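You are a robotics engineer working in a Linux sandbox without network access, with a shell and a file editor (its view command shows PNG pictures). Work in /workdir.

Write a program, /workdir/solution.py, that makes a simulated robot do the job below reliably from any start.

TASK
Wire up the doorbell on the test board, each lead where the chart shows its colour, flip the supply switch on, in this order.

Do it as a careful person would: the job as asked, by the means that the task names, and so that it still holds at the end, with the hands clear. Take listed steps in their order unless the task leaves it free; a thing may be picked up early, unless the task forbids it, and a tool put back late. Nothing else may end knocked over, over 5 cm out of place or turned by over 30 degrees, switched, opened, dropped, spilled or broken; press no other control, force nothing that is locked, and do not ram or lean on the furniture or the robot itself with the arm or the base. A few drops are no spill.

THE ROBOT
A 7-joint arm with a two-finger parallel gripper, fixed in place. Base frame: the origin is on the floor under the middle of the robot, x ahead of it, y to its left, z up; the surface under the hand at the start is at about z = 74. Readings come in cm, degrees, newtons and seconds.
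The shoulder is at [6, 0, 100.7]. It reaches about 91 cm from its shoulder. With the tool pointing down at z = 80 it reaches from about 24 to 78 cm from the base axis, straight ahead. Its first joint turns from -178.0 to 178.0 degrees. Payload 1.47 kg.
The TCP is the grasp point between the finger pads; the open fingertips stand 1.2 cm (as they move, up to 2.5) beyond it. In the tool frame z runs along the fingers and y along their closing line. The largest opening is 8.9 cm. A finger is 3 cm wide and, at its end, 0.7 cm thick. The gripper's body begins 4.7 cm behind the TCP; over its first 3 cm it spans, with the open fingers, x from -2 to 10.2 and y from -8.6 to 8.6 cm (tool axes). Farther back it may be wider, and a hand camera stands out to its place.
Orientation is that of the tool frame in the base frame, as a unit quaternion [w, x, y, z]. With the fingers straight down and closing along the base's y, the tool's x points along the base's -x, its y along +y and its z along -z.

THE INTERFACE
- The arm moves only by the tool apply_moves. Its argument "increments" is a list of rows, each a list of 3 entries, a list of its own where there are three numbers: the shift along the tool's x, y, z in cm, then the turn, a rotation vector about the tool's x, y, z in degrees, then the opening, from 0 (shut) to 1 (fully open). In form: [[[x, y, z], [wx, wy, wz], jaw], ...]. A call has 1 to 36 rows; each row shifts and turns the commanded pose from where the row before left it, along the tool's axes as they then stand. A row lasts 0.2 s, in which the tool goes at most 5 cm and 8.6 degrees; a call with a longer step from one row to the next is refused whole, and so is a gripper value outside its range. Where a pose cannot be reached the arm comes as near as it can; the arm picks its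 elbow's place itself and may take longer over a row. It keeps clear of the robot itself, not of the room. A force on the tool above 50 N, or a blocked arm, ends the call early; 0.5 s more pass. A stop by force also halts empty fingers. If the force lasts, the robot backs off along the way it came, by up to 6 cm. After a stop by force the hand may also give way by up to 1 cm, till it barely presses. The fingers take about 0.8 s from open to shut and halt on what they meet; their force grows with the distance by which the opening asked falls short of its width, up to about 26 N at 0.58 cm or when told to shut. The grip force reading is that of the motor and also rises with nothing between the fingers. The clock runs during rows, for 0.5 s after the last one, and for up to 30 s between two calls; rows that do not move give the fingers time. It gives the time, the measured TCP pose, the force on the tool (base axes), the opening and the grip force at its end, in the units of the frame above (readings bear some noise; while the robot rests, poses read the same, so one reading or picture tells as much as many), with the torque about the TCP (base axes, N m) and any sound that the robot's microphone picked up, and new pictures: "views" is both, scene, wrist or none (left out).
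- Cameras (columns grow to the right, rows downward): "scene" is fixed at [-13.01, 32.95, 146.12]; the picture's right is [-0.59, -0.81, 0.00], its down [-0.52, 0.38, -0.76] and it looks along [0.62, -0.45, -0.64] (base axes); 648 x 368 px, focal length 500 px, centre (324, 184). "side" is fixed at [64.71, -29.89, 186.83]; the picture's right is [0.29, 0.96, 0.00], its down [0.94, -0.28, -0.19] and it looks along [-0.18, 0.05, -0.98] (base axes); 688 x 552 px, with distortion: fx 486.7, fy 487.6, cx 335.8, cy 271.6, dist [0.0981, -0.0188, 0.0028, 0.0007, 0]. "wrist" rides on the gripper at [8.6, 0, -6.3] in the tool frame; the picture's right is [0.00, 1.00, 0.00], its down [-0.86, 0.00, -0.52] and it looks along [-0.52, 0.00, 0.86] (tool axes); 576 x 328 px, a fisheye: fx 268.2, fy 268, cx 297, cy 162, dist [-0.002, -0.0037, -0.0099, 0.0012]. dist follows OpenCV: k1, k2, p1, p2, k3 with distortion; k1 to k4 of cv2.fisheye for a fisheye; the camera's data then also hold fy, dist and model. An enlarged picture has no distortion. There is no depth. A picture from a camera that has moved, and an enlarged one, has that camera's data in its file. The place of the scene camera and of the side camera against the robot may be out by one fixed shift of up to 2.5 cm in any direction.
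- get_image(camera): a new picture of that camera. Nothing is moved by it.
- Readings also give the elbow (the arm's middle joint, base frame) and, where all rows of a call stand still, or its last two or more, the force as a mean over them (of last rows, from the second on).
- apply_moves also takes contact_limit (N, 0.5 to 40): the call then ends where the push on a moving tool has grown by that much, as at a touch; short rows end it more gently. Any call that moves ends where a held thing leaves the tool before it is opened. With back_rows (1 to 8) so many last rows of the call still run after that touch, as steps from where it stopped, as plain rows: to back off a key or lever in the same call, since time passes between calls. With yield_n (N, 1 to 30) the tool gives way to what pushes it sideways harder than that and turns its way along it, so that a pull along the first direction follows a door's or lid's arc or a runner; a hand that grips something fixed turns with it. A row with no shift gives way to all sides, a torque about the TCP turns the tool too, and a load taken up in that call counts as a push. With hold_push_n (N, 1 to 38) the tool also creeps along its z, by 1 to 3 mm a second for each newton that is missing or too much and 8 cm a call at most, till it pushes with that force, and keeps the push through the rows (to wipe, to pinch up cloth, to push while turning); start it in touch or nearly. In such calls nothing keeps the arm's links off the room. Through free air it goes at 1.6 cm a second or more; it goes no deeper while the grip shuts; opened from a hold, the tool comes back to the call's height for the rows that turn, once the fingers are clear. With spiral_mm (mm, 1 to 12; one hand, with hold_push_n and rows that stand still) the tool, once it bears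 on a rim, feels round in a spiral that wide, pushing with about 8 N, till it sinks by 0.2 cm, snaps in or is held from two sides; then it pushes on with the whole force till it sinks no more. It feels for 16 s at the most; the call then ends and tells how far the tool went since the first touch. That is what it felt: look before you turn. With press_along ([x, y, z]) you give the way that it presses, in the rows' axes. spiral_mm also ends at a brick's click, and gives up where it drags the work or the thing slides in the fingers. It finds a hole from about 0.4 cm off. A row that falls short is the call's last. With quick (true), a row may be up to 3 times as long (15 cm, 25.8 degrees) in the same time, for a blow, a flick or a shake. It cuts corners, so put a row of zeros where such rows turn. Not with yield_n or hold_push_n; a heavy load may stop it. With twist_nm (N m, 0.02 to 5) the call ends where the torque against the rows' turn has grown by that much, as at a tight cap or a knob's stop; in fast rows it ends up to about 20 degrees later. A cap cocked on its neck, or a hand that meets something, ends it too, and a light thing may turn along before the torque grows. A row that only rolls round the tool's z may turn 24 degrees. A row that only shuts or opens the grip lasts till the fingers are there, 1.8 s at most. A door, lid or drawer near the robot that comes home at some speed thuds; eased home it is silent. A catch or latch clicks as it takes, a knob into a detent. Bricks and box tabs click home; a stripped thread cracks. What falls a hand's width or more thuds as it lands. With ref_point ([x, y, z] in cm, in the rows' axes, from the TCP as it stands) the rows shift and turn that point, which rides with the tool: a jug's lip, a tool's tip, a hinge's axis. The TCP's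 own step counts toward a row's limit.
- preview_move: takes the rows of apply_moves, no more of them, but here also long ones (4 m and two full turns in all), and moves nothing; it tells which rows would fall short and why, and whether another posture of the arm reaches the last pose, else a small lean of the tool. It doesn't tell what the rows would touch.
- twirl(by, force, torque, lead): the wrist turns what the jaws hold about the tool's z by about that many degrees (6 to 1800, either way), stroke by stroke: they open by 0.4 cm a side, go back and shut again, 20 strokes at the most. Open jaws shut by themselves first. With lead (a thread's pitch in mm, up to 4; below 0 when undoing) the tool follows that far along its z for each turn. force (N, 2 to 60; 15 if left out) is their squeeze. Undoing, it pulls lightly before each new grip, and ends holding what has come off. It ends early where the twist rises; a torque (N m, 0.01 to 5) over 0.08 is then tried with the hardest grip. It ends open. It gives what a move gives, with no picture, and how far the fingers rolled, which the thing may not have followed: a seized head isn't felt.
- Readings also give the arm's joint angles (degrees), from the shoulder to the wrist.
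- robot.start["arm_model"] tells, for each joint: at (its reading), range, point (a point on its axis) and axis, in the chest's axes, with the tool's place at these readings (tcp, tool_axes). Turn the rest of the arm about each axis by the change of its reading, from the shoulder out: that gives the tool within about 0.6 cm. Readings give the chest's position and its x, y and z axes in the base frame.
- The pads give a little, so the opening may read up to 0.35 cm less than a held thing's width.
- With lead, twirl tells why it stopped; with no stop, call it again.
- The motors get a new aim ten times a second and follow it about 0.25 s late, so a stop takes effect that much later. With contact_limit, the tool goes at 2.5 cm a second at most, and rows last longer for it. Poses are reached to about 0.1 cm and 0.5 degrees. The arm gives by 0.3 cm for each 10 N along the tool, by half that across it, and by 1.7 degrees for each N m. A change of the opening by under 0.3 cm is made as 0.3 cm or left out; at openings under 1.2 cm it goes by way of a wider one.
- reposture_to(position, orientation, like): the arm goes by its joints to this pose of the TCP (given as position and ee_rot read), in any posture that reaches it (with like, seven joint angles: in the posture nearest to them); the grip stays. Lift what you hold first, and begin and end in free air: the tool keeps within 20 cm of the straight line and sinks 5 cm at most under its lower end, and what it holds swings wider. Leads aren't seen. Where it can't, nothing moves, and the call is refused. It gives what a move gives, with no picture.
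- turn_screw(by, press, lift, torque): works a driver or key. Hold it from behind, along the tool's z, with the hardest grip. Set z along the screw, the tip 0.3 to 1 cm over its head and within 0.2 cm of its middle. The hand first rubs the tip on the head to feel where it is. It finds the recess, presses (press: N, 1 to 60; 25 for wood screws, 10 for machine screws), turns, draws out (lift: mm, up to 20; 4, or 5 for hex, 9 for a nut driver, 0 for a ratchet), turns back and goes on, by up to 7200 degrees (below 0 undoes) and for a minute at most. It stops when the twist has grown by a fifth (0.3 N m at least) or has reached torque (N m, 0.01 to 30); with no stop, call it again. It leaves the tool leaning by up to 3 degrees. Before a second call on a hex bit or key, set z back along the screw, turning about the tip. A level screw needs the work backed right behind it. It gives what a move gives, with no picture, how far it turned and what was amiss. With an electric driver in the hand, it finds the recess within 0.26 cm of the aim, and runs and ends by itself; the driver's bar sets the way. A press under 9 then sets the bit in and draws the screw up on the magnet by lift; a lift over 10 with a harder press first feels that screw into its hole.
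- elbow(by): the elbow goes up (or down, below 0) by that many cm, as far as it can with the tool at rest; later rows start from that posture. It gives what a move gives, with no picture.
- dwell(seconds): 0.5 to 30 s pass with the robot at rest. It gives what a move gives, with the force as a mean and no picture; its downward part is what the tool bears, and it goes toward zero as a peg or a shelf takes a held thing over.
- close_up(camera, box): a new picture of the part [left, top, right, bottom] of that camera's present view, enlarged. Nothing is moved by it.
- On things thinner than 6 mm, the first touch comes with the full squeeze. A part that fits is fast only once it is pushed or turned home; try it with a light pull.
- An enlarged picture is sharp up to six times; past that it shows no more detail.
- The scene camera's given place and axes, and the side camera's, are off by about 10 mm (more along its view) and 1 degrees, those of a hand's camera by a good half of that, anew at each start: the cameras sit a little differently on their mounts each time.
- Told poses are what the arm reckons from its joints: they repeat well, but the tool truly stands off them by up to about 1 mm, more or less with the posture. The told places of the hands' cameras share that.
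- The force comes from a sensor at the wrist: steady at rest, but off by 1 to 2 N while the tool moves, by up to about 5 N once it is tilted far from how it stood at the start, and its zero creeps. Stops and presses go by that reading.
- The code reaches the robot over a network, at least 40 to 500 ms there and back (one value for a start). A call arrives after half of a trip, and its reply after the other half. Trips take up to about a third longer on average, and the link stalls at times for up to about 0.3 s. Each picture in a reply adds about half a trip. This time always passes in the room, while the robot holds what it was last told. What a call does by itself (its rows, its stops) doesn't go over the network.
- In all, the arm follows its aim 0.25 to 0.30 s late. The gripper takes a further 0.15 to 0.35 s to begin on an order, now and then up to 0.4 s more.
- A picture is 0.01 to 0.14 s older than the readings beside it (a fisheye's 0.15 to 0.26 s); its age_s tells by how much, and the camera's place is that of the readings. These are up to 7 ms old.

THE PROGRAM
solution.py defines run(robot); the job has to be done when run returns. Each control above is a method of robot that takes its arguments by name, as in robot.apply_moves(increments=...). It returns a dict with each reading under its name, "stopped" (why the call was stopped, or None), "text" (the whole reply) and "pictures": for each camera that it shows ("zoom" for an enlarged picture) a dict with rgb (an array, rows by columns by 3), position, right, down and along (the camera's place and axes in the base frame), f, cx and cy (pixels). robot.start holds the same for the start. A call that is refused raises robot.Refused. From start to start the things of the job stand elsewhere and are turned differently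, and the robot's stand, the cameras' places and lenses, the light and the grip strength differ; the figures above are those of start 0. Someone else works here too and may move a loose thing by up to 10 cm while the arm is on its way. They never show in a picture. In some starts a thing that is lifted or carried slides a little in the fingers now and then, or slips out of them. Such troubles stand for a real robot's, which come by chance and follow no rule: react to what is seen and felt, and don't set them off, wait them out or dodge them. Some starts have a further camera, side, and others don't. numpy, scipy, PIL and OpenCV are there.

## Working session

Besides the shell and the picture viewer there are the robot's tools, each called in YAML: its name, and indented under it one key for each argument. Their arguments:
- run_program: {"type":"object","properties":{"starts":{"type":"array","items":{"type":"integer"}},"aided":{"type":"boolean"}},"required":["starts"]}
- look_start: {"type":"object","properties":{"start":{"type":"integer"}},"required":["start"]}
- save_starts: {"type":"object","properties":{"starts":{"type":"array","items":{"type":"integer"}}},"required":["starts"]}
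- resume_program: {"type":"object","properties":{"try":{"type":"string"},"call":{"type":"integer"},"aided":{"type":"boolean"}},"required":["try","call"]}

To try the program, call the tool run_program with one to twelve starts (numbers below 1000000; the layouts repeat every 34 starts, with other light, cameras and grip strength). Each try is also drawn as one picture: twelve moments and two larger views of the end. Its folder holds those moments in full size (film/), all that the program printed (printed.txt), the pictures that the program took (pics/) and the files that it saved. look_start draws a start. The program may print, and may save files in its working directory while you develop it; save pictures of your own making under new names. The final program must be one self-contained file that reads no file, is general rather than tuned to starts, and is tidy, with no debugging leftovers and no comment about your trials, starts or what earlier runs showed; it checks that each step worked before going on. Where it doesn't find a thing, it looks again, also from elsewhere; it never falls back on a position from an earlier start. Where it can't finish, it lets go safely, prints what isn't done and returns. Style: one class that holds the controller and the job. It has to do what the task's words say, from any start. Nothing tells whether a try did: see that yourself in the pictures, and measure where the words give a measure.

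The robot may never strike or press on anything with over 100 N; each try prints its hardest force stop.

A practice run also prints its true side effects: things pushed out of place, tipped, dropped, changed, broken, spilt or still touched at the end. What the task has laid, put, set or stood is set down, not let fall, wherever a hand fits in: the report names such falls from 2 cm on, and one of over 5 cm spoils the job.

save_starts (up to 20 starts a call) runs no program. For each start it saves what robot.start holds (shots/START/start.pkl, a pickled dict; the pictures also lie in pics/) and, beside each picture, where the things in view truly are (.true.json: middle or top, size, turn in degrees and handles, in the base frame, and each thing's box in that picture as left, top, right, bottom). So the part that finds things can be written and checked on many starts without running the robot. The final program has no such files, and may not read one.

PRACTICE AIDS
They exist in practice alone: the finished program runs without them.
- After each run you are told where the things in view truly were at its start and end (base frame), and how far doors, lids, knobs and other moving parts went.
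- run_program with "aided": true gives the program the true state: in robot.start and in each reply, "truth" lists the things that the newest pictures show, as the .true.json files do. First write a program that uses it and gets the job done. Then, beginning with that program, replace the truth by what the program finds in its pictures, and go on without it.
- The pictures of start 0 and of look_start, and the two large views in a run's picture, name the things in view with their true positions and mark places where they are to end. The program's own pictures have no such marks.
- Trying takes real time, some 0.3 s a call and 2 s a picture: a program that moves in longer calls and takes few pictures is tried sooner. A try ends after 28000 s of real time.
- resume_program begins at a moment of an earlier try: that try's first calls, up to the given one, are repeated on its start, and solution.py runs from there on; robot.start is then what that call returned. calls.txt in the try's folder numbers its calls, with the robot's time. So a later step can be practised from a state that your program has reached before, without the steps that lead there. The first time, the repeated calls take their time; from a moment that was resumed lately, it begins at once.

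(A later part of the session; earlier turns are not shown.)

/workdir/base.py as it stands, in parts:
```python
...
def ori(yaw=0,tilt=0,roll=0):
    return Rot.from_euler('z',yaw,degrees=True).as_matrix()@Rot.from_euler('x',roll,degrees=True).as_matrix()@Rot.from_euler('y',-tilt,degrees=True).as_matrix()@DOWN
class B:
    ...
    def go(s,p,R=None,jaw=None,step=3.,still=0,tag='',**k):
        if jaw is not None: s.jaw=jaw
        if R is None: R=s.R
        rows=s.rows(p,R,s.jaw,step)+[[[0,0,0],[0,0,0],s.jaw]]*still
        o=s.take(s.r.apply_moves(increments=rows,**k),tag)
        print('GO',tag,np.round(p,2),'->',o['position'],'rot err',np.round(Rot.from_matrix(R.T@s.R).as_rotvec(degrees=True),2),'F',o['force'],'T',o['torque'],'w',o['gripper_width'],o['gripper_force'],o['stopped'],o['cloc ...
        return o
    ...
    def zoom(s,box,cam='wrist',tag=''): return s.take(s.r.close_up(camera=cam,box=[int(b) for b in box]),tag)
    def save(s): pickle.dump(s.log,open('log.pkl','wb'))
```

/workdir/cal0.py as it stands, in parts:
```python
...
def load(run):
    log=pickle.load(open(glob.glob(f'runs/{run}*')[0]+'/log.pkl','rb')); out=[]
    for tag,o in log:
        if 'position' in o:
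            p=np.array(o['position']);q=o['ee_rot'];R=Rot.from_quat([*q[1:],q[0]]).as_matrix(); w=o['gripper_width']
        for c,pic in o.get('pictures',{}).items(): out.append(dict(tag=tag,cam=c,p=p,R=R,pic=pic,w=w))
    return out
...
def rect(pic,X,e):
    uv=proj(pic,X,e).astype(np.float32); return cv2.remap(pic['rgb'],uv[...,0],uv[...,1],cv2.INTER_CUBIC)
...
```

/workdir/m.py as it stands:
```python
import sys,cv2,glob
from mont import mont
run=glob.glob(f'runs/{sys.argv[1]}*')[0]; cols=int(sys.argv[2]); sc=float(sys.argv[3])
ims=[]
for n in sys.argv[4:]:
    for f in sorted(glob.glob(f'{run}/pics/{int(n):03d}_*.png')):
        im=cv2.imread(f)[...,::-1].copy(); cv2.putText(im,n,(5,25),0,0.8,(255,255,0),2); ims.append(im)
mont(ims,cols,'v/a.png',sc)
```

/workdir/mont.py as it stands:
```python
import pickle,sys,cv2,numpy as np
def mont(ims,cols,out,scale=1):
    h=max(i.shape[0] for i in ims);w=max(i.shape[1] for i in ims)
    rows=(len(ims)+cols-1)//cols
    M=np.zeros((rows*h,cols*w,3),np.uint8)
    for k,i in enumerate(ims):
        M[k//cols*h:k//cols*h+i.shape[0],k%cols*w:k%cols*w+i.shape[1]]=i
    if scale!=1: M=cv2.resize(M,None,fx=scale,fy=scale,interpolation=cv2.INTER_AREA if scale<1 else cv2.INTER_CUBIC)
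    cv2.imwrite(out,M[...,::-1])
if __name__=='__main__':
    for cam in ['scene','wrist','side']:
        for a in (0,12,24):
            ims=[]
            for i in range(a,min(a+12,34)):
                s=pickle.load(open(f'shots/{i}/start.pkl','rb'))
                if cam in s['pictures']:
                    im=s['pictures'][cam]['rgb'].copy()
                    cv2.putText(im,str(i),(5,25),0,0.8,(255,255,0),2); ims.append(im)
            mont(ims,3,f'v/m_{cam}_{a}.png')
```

```bash
cd /workdir; ls runs/005*/pics | grep png | tr '\n' ' '; grep -av "^chest\|^GO\|^elbow\|^ee_rot" runs/005*/printed.txt | cut -c1-400 | head -120
```

```text
000_scene.png 000_side.png 000_wrist.png 011_zoom.png 015_zoom.png 020_zoom.png 025_zoom.png 054_zoom.png 055_zoom.png 073_wrist.png 074_zoom.png 079_wrist.png 087_side.png 089_side.png 091_side.png 095_zoom.png 098_wrist.png 100_wrist.png 101_side.png 113_wrist.png 114_scene.png clock: 2.5
position: [55.04, 13.89, 91.96]
force: [0.2, -0.2, -0.1]
torque: [0.02, 0.0, 0.02]
gripper_width: 8.88
gripper_force: 0.1
joint angles: [-13.7, 11.9, 31.4, 112.3, -7.3, 57.8, -159.0]
GRIP 0 [61.2, 13.88, 76.6] F [-0.1, 0.0, -0.1] w 1.32 26.4 None 8.9
offset 0.35 0
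[47.8   3.9  80.98] [47.78, 3.91, 80.99] [-0.2, -0.2, -0.4] [0.03, -0.05, 0.0] 1.32  []
[49.2   3.9  80.98] [48.62, 3.88, 80.91] [-0.2, -0.2, -0.4] [0.03, 0.01, 0.0] 1.28 stopped in row 14: t []
[47.8   3.9  80.98] [47.88, 3.84, 81.08] [0.0, -0.1, -0.3] [0.02, 0.01, 0.0] 1.28  []
offset 0 0.3
[47.8   3.55 81.28] [47.76, 3.66, 81.2] [-0.1, -0.1, -0.3] [0.02, -0.02, -0.02] 1.28  []
[49.2   3.55 81.28] [48.68, 3.5, 81.25] [-1.0, 0.0, -0.8] [0.0, 0.09, 0.0] 1.28 stopped in row 14: t []
[47.8   3.55 81.28] [47.82, 3.62, 81.32] [0.4, -0.6, 0.1] [0.09, 0.05, -0.01] 1.28  []
offset 0.2 0
[47.8   3.75 80.98] [47.75, 3.71, 80.96] [0.4, -0.1, 0.1] [0.01, 0.05, -0.01] 1.28  []
[49.2   3.75 80.98] [48.71, 3.68, 80.93] [0.1, -0.2, -0.3] [0.0, 0.03, -0.02] 1.28 stopped in row 13: t []
[47.8   3.75 80.98] [47.8, 3.8, 80.91] [-0.2, -0.3, -0.3] [0.06, -0.03, -0.01] 1.28  []
[47.8   3.55 80.98] [47.74, 3.58, 81.02] [0.3, -0.3, -0.4] [0.05, 0.04, -0.02] 1.28  []
[48.2   3.55 80.98] [48.25, 3.53, 80.99] [0.2, 0.0, -0.4] [0.01, 0.03, -0.01] 1.28  []
[48.35  3.55 80.98] [48.38, 3.58, 80.99] [0.1, -0.3, -0.4] [0.04, 0.0, 0.0] 1.28  []
[48.5   3.55 80.98] [48.46, 3.53, 80.98] [0.1, 0.1, -0.3] [-0.03, 0.02, -0.01] 1.28  []
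[48.65  3.55 80.98] [48.66, 3.54, 80.99] [0.1, -0.3, -0.4] [0.04, 0.01, -0.01] 1.28  []
[48.8   3.55 80.98] [48.82, 3.58, 80.97] [0.0, -0.1, -0.2] [0.02, -0.01, 0.0] 1.28  []
[48.95  3.55 80.98] [48.92, 3.55, 80.97] [-0.5, 0.8, 0.3] [0.03, 0.01, 0.02] 1.28  []
[49.1   3.55 80.98] [49.06, 3.49, 80.96] [-1.6, -0.1, -0.8] [0.03, 0.08, -0.01] 1.28  []
[49.25  3.55 80.98] [49.19, 3.55, 80.97] [-3.8, -0.6, 0.3] [0.01, 0.01, -0.02] 1.28  []
[49.4   3.55 80.98] [49.29, 3.55, 80.97] [-6.2, -0.9, 0.9] [0.02, -0.02, -0.03] 1.28  []
[49.55  3.55 80.98] [49.71, 3.56, 80.96] [-2.5, -0.7, -0.5] [-0.01, 0.06, -0.04] 1.28  []
[49.7   3.55 80.98] [49.73, 3.56, 80.95] [-2.2, -1.7, -0.6] [0.01, 0.06, -0.06] 1.28  []
[49.85  3.55 80.98] [49.75, 3.53, 80.97] [-3.0, -1.4, -1.0] [0.01, 0.07, -0.04] 1.28  []
[50.    3.55 80.98] [49.81, 3.54, 80.98] [-6.5, -2.4, 0.4] [-0.03, 0.1, -0.08] 1.28  []
[50.15  3.55 80.98] [49.97, 3.56, 80.98] [-12.2, -2.5, 4.4] [0.02, 0.06, -0.08] 1.28  []
[50.3   3.55 80.98] [50.39, 3.57, 80.95] [-8.0, -1.3, 0.6] [-0.04, 0.14, -0.05] 1.28  ['heard: snap']
[50.45  3.55 80.98] [50.4, 3.54, 80.95] [-9.7, -1.4, 1.3] [-0.04, 0.09, -0.05] 1.28  []
[50.6   3.55 80.98] [50.4, 3.54, 80.96] [-14.5, -1.1, 3.5] [-0.05, 0.08, -0.06] 1.28  []
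[50.75  3.55 80.98] [50.44, 3.56, 80.94] [-21.2, -1.6, 5.9] [0.0, 0.17, -0.01] 1.28  []
[50.9   3.55 80.98] [50.54, 3.55, 80.89] [-26.9, -1.6, 7.6] [0.0, 0.45, -0.04] 1.28  []
[51.05  3.55 80.98] [50.83, 3.56, 80.76] [-28.2, -1.7, 4.8] [-0.04, 0.58, -0.04] 1.28  []
clock: 74.2
position: [50.83, 3.56, 80.76]
force: [-28.2, -1.7, 4.8]
mean force: [-28.17, -1.94, 4.9]
torque: [-0.04, 0.58, -0.04]
gripper_width: 1.28
gripper_force: 26.2
joint angles: [-22.0, 12.9, 26.4, 131.7, -9.3, 37.5, -168.6]
joints allow a turn about the tool's z of: [360.0, -10.0]
[50.9   3.55 80.98] [50.83, 3.56, 80.75] [-28.1, -2.0, 1.8] [-0.04, 0.66, -0.04] 1.28  []
[50.75  3.55 80.98] [50.83, 3.55, 80.75] [-21.9, -1.3, -6.0] [-0.02, 0.72, -0.03] 1.28  []
[50.6   3.55 80.98] [50.84, 3.53, 80.82] [-15.0, -1.7, -11.2] [-0.03, 0.63, -0.08] 1.32  []
[50.45  3.55 80.98] [50.84, 3.54, 81.01] [-6.1, -1.1, -15.6] [0.03, 0.4, 0.02] 1.28  []
[50.3   3.55 80.98] [50.8, 3.54, 81.25] [-1.8, -2.0, -20.1] [0.01, 0.24, -0.05] 1.28  []
[50.15  3.55 80.98] [50.8, 3.54, 81.31] [8.9, -1.0, -20.5] [-0.04, -0.06, -0.03] 1.32  []
[50.    3.55 80.98] [50.68, 3.53, 81.43] [18.1, -1.5, -18.3] [-0.05, -0.39, -0.03] 1.28  []
[49.85  3.55 80.98] [50.43, 3.53, 81.58] [25.1, -1.3, -13.2] [0.03, -0.56, -0.04] 1.28  []
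[49.7   3.55 80.98] [48.97, 3.57, 81.53] [1.0, -1.7, 8.0] [-0.03, -0.31, -0.08] 1.32  ['heard: pop']
[51.2   3.55 80.98] [49.59, 3.59, 80.1] [-24.5, -2.4, 8.3] [0.0, 0.39, -0.09] 1.32  []
clock: 101.4
position: [49.59, 3.59, 80.1]
force: [-24.5, -2.4, 8.3]
mean force: [-24.51, -2.52, 8.87]
torque: [0.0, 0.39, -0.09]
gripper_width: 1.32
gripper_force: 25.6
joint angles: [-21.8, 13.3, 26.4, 132.0, -9.1, 39.6, -168.7]
joints allow a turn about the tool's z of: [360.0, -40.0]
GRIP 0.3 [49.63, 3.56, 80.19] F [-0.1, -0.2, -0.3] w 2.72 0.0 None 103.5
{'name': 'banana plug', 'centre': [61.8, 20.0, 74.6], 'size': [1.3, 1.3, 6.0], 'yaw': -85.0, 'tilt': 90, 'foot_top_z': [74.0, 75.3]}
GRIP 0 [60.88, 19.98, 76.69] F [-0.1, -0.2, -0.2] w 1.32 25.7 None 118.9
clock: 132.6
position: [50.67, -19.23, 81.06]
force: [-0.9, -0.9, -1.2]
mean force: [-7.78, -0.43, 1.11]
torque: [0.03, 0.0, -0.02]
gripper_width: 1.28
gripper_force: 26.4
joint angles: [-87.7, 50.4, 75.0, 116.6, -56.5, 65.9, -164.9]
joints allow a turn about the tool's z of: [360.0, -10.0]
the tool went since the first touch: [1.41, 0.0, 0.03]
heard: snap
stopped in row 10: it sank and bears again, or is held from two sides; the commanded pose is now the measured one
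GRIP 0.3 [50.68, -19.22, 81.06] F [-0.1, -0.4, 0.0] w 2.72 0.0 None 134.1
[56.75 -7.6  86.3 ] [56.76, -7.4, 86.46] [-1.3, 2.4, 3.6] [0.02, 0.04, -0.02] 0.0  []
[56.75 -7.9  86.3 ] [56.77, -7.83, 86.64] [-3.7, 4.2, 9.2] [-0.04, 0.06, -0.04] 0.0  []
[56.75 -8.2  86.3 ] [56.76, -7.87, 86.66] [-8.9, 7.0, 17.9] [-0.07, 0.17, -0.13] 0.0  []
[56.75 -8.5  86.3 ] [56.8, -9.26, 86.82] [-13.2, -2.9, 27.9] [-0.37, 0.25, -0.08] 0.0  []
[56.75 -8.8  86.3 ] [56.79, -7.38, 86.4] [-11.9, 14.0, 26.9] [-0.07, 0.14, -0.18] 0.0  ['heard: click']
```

```bash
cd /workdir; python3 m.py 005 4 0.7 11 15 20 54 55 74 95 100 87 89 91 101
```

```text
(no output)
```

View /workdir/v/a.png

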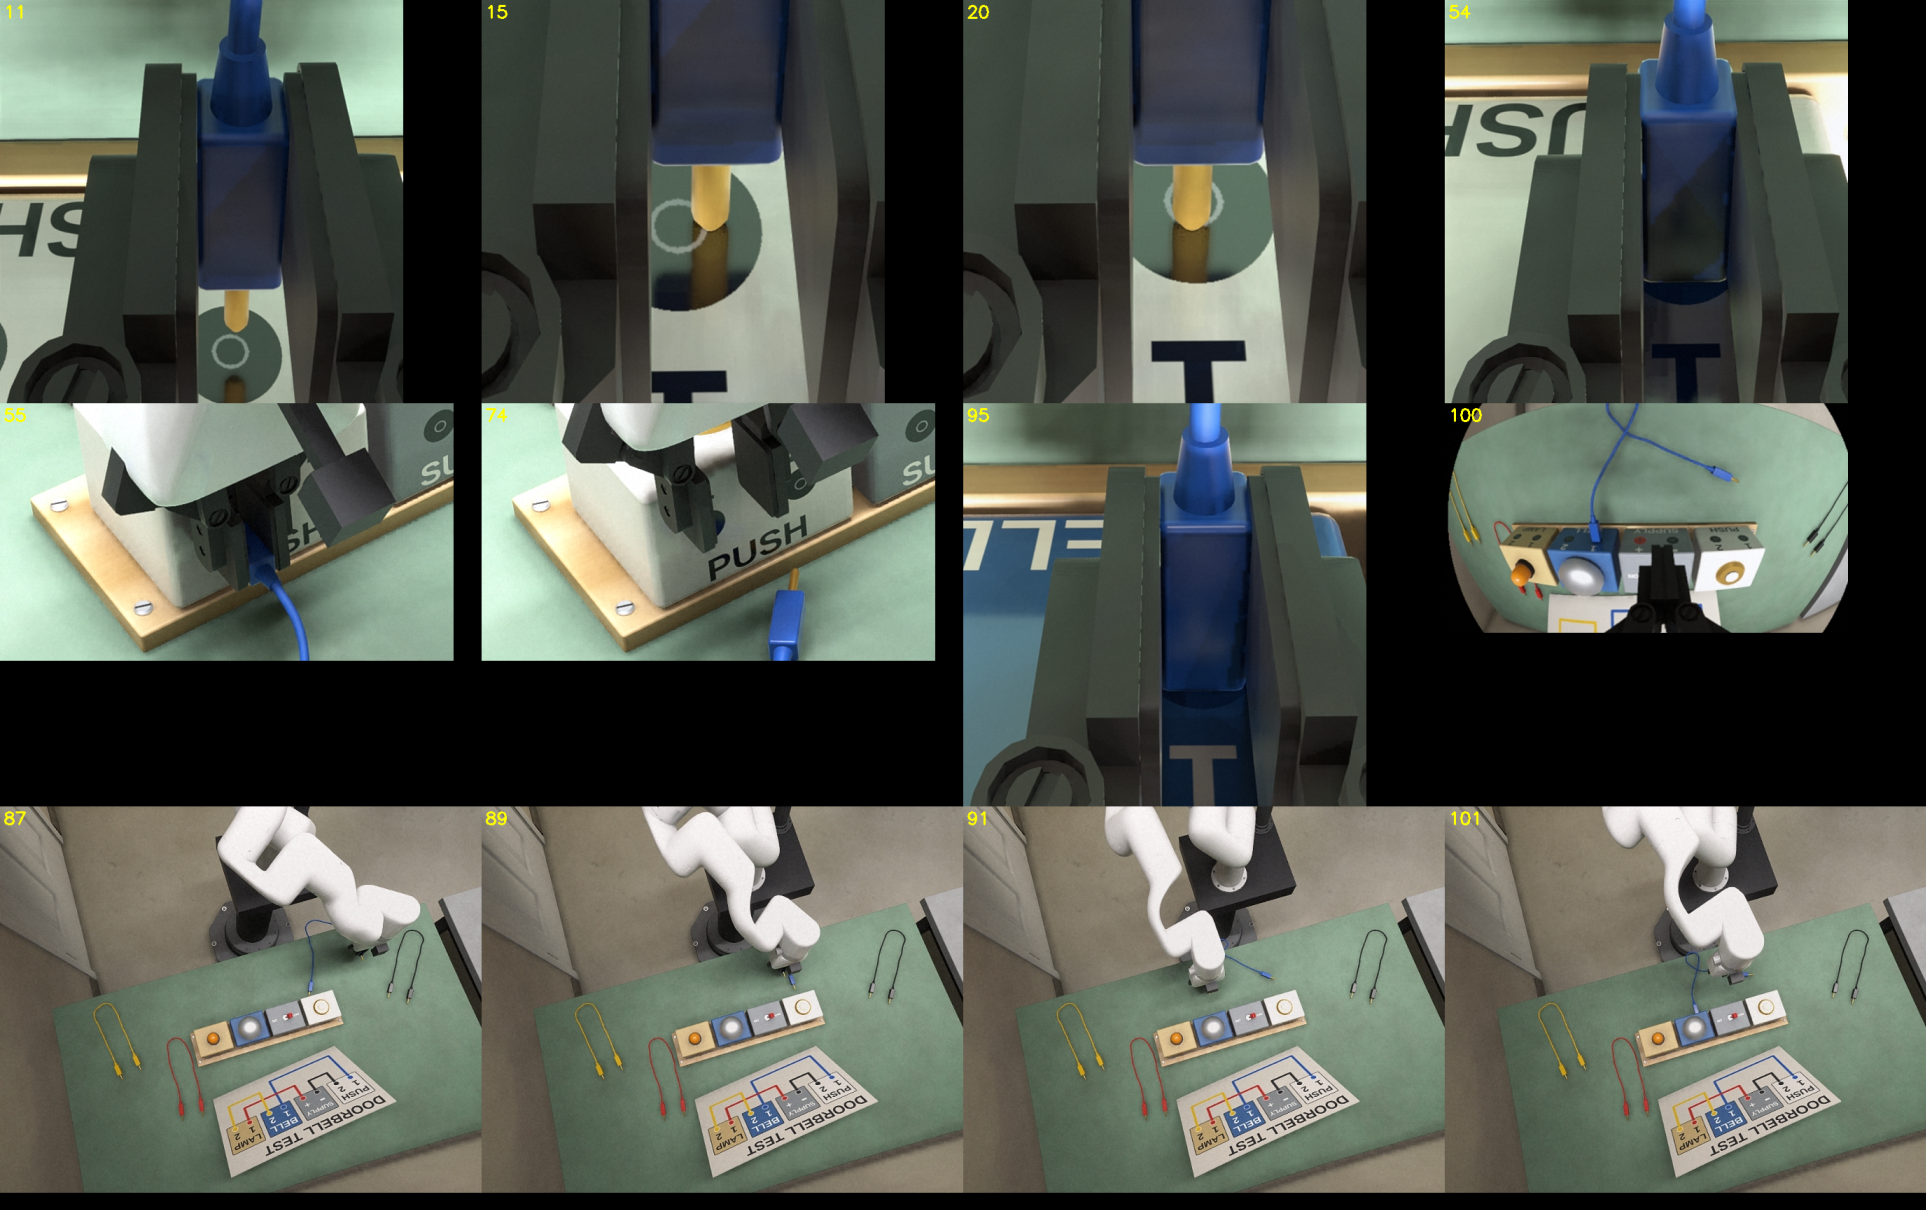

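```bash
cd /workdir; cat base.py > solution.py; cat >> solution.py <<'E'
def run(robot):
    b=B(robot)
    sc=robot.start['pictures']['scene']
    def zoom_at(X,half):
        A=np.array([sc['right'],sc['down'],sc['along']]); Y=A@(np.array(X)-sc['position']); u=sc['cx']+sc['f']*Y[0]/Y[2]; v=sc['cy']+sc['f']*Y[1]/Y[2]; h=half*sc['f']/Y[2]
        b.zoom([u-h,v-h,u+h,v+h],'scene',tag='hand')
    try:
        P=np.array([52,32,90.]); az=np.degrees(np.arctan2(*(P-sc['position'])[1::-1]))
        zoom_at([56.75,9.7,84],4); zoom_at([56.75,4,84],26)
        b.go(P,ori(az,0),jaw=.3,still=3); zoom_at(P+[0,0,8],13)
        b.go(P,ori(az-90,0),jaw=.3,still=3); zoom_at(P+[0,0,8],13)
    finally: b.save()
E
cat > col.py <<'E'
from cal0 import *
for v in load('004')+load('005'):
    if v['cam'] in('wrist','zoom'):
        im=v['pic']['rgb'].astype(float); m=(im[...,1]>im[...,0]*1.08)&(im[...,1]>im[...,2]*1.05)&(im[...,1]>90)
        if m.sum()>5000: c=np.median(im[m],0); print(v['cam'],c,np.round(c/c[1],3),end=' | ')
print()
for i in range(34):
    im=pickle.load(open(f'shots/{i}/start.pkl','rb'))['pictures']['wrist']['rgb'].astype(float)
    c=np.median(im[90:130,220:380].reshape(-1,3),0); print(i,c,np.round(c/c[1],2),end=' | ')
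E
python3 col.py
```

```text
wrist [162. 191. 168.] [0.848 1.    0.88 ] | wrist [153. 182. 160.] [0.841 1.    0.879] | zoom [136. 163. 142.] [0.834 1.    0.871] | wrist [140. 166. 145.] [0.843 1.    0.873] | zoom [128. 152. 132.] [0.842 1.    0.868] | wrist [126. 152. 131.] [0.829 1.    0.862] | zoom [128. 152. 133.] [0.842 1.    0.875] | wrist [161. 192. 168.] [0.839 1.    0.875] | zoom [155. 183. 161.] [0.847 1.    0.88 ] | wrist [138. 164. 143.] [0.841 1.    0.872] | zoom [126. 149. 131.] [0.846 1.    0.879] | wrist [142. 169. 147.] [0.84 1.   0.87] | zoom [128. 152. 132.] [0.842 1.    0.868] | wrist [131. 157. 137.] [0.834 1.    0.873] | zoom [133. 158. 139.] [0.842 1.    0.88 ] | wrist [143. 171. 150.] [0.836 1.    0.877] | zoom [141. 167. 147.] [0.844 1.    0.88 ] | wrist [125. 151. 130.] [0.828 1.    0.861] | zoom [130. 156. 135.] [0.833 1.    0.865] | wrist [135. 160. 140.] [0.844 1.    0.875] | zoom [139. 165. 144.] [0.842 1.    0.873] | wrist [133. 157. 136.] [0.847 1.    0.866] | zoom [130. 155. 133.] [0.839 1.    0.858] | wrist [156. 186. 163.] [0.839 1.    0.876] | zoom [164. 195. 171.] [0.841 1.    0.877] | wrist [155. 184. 161.] [0.842 1.    0.875] | zoom [154. 184. 161.] [0.837 1.    0.875] | wrist [144. 171. 150.] [0.842 1.    0.877] | zoom [145. 173. 152.] [0.838 1.    0.879] | wrist [163. 193. 169.] [0.845 1.    0.876] | zoom [160. 190. 167.] [0.842 1.    0.879] | wrist [140. 167. 146.] [0.838 1.    0.874] | wrist [143. 170. 148.] [0.841 1.    0.871] | zoom [109. 132. 112.] [0.826 1.    0.848] | wrist [138. 164. 144.] [0.841 1.    0.878] | wrist [139. 165. 145.] [0.842 1.    0.879] | zoom [115. 137. 115.] [0.839 1.    0.839] | zoom [140. 167. 148.] [0.838 1.    0.886] | wrist [141. 167. 146.] [0.844 1.    0.874] | zoom [109. 131. 109.] [0.832 1.    0.832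] | wrist [143. 171. 149.] [0.836 1.    0.871] | zoom [120. 146. 123.] [0.822 1.    0.842] | wrist [162. 191. 168.] [0.848 1.    0.88 ] | zoom [157. 187. 163.] [0.84  1.    0.872] | zoom [80. 99. 85.] [0.808 1.    0.859] | zoom [ 92. 114.  97.] [0.807 1.    0.851] | zoom [ 87. 107.  92.] [0.813 1.    0.86 ] | zoom [153. 177. 155.] [0.864 1.    0.876] | zoom [150. 176. 156.] [0.852 1.    0.886] | wrist [139. 165. 144.] [0.842 1.    0.873] | zoom [157. 186. 164.] [0.844 1.    0.882] | wrist [133. 160. 139.] [0.831 1.    0.869] | zoom [137. 157. 138.] [0.873 1.    0.879] | wrist [121. 146. 125.] [0.829 1.    0.856] | wrist [122. 147. 127.] [0.83  1.    0.864] | wrist [138. 165. 144.] [0.836 1.    0.873] | 
0 [178. 212. 187.] [0.84 1.   0.88] | 1 [129. 148. 119.] [0.87 1.   0.8 ] | 2 [150. 177. 149.] [0.85 1.   0.84] | 3 [147. 172. 138.] [0.85 1.   0.8 ] | 4 [150. 164. 129.] [0.91 1.   0.79] | 5 [135. 147. 113.] [0.92 1.   0.77] | 6 [159. 186. 153.] [0.85 1.   0.82] | 7 [149. 181. 163.] [0.82 1.   0.9 ] | 8 [172. 203. 170.] [0.85 1.   0.84] | 9 [130. 144. 114.] [0.9  1.   0.79] | 10 [172. 194. 150.] [0.89 1.   0.77] | 11 [139. 161. 130.] [0.86 1.   0.81] | 12 [144. 168. 139.] [0.86 1.   0.83] | 13 [125. 150. 121.] [0.83 1.   0.81] | 14 [104. 111.  84.] [0.94 1.   0.76] | 15 [129. 155. 132.] [0.83 1.   0.85] | 16 [82. 92. 76.] [0.89 1.   0.83] | 17 [139. 167. 142.] [0.83 1.   0.85] | 18 [159. 179. 145.] [0.89 1.   0.81] | 19 [150. 166. 131.] [0.9  1.   0.79] | 20 [160. 176. 141.] [0.91 1.   0.8 ] | 21 [149. 173. 146.] [0.86 1.   0.84] | 22 [167. 192. 151.] [0.87 1.   0.79] | 23 [154. 176. 142.] [0.88 1.   0.81] | 24 [136. 156. 127.] [0.87 1.   0.81] | 25 [133. 149. 124.] [0.89 1.   0.83] | 26 [170. 187. 157.] [0.91 1.   0.84] | 27 [152. 186. 159.] [0.82 1.   0.85] | 28 [108.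 123. 100.] [0.88 1.   0.81] | 29 [115. 138. 114.] [0.83 1.   0.83] | 30 [121. 151. 137.] [0.8  1.   0.91] | 31 [132. 155. 127.] [0.85 1.   0.82] | 32 [143. 174. 153.] [0.82 1.   0.88] | 33 [188. 215. 179.] [0.87 1.   0.83] | 
```

run_program:
  starts: [13]
  aided: true

```text
start 13: the program ran to its end; ended at 8 s after 6 calls; force stops 0; side effects: none; picture: runs/006_start13/film.png
truly, at the start (base frame, cm): patch lead middle [50.0, 51.4, 74.3]; banana plug middle [63.5, 52.9, 74.6], turned -97.0 degrees; banana plug middle [62.7, 46.7, 74.6], turned -97.0 degrees; patch lead middle [52.6, 40.9, 74.3]; banana plug middle [65.8, 38.1, 74.6], turned -115.0 degrees; banana plug middle [63.2, 32.5, 74.6], turned -115.0 degrees; patch lead middle [58.3, -33.6, 74.3]; banana plug middle [69.7, -26.3, 74.6], turned -70.0 degrees; banana plug middle [71.8, -32.1, 74.6], turned -71.0 degrees; patch lead middle [44.0, -45.7, 74.3]; banana plug middle [53.2, -35.7, 74.7], turned -56.0 degrees; banana plug middle [56.7, -40.9, 74.6], turned -56.0 degrees; supply switch middle [56.7, 10.7, 84.0], turned to -26.0 degrees (shut -26.0, open 26.0); wiring chart middle [84.9, 14.7, 87.3], turned -87.0 degrees
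truly, at the end (base frame, cm): patch lead middle [50.0, 51.4, 74.3]; banana plug middle [63.5, 52.9, 74.6], turned -97.0 degrees; banana plug middle [62.7, 46.7, 74.6], turned -97.0 degrees; patch lead middle [52.6, 40.9, 74.3]; banana plug middle [65.8, 38.1, 74.6], turned -115.0 degrees; banana plug middle [63.2, 32.5, 74.6], turned -115.0 degrees; patch lead middle [58.3, -33.6, 74.3]; banana plug middle [69.7, -26.3, 74.6], turned -70.0 degrees; banana plug middle [71.8, -32.1, 74.6], turned -71.0 degrees; patch lead middle [44.0, -45.7, 74.3]; banana plug middle [53.2, -35.7, 74.7], turned -56.0 degrees; banana plug middle [56.7, -40.9, 74.6], turned -56.0 degrees; supply switch middle [56.7, 10.7, 84.0], turned to -26.0 degrees (shut -26.0, open 26.0); wiring chart middle [84.9, 14.7, 87.3], turned -87.0 degrees
truly, parts that move: supply switch turns from -26 (shut) to 26 (open) degrees: -26 at the start, -26 to -26 on the way, -26 at the end
GO  [52. 32. 90.] -> [51.97, 32.01, 89.95] rot err [ 0.16 -0.2  -0.21] F [0.1, 0.3, -0.6] T [-0.04, 0.0, 0.01] w 2.68 0.0 None 3.3 [166.5, -35.0, -120.3, 99.5, -33.3, 65.3, -73.0]
GO  [52. 32. 90.] -> [51.97, 31.98, 89.97] rot err [0.07 0.15 0.32] F [-0.1, 0.1, -0.8] T [-0.01, -0.01, 0.0] w 2.68 0.1 None 7.4 [165.7, -35.3, -119.5, 99.8, -33.6, 65.1, 17.6]
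```

```bash
cd /workdir; cat > hand.py <<'E'
from cal0 import *
V=[v for v in load('006') if v['tag']=='hand']
def grid(im,a0,b0,s,step):
    im=im.copy()
    for a in range(-40,41,step):
        u=int((a-a0)/s); cv2.line(im,(u,0),(u,im.shape[0]),(255,255,0),1) if 0<=u<im.shape[1] else 0; cv2.putText(im,str(a),(u+2,12),0,.4,(255,0,0))
        w=int((b0-a)/s); cv2.line(im,(0,w),(im.shape[1],w),(255,255,0),1) if 0<=w<im.shape[0] else 0; cv2.putText(im,str(a),(2,w-2),0,.4,(255,0,0))
    return im
ims=[]
a,b=np.meshgrid(np.arange(-12,12,.04),np.arange(20,-4,-.04))
v=V[2]; ims.append(grid(rect(v['pic'],v['p']+a[...,None]*v['R'][:,1]-b[...,None]*v['R'][:,2],np.zeros(6)),-12,20,.04,2))
v=V[3]; ims.append(grid(rect(v['pic'],v['p']+a[...,None]*v['R'][:,0]-b[...,None]*v['R'][:,2],np.zeros(6)),-12,20,.04,2))
a,b=np.meshgrid(np.arange(-6,6,.02),np.arange(8,-4,-.02))
ims.append(grid(rect(V[0]['pic'],np.stack([a*0+56.75,9.7+a,82+b],-1),np.zeros(6)),-6,8,.02,1))
ims.append(V[0]['pic']['rgb']);ims.append(V[1]['pic']['rgb'])
from cal2 import e
W=[v for v in load('004') if v['tag']=='calzoom']
ims.append(grid(rect(W[3]['pic'],np.stack([a*0+56.75,-10.25+a,82+b],-1),e),-6,8,.02,1))
mont(ims,3,'v/a.png')
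E
python3 hand.py
```

```text
(no output)
```

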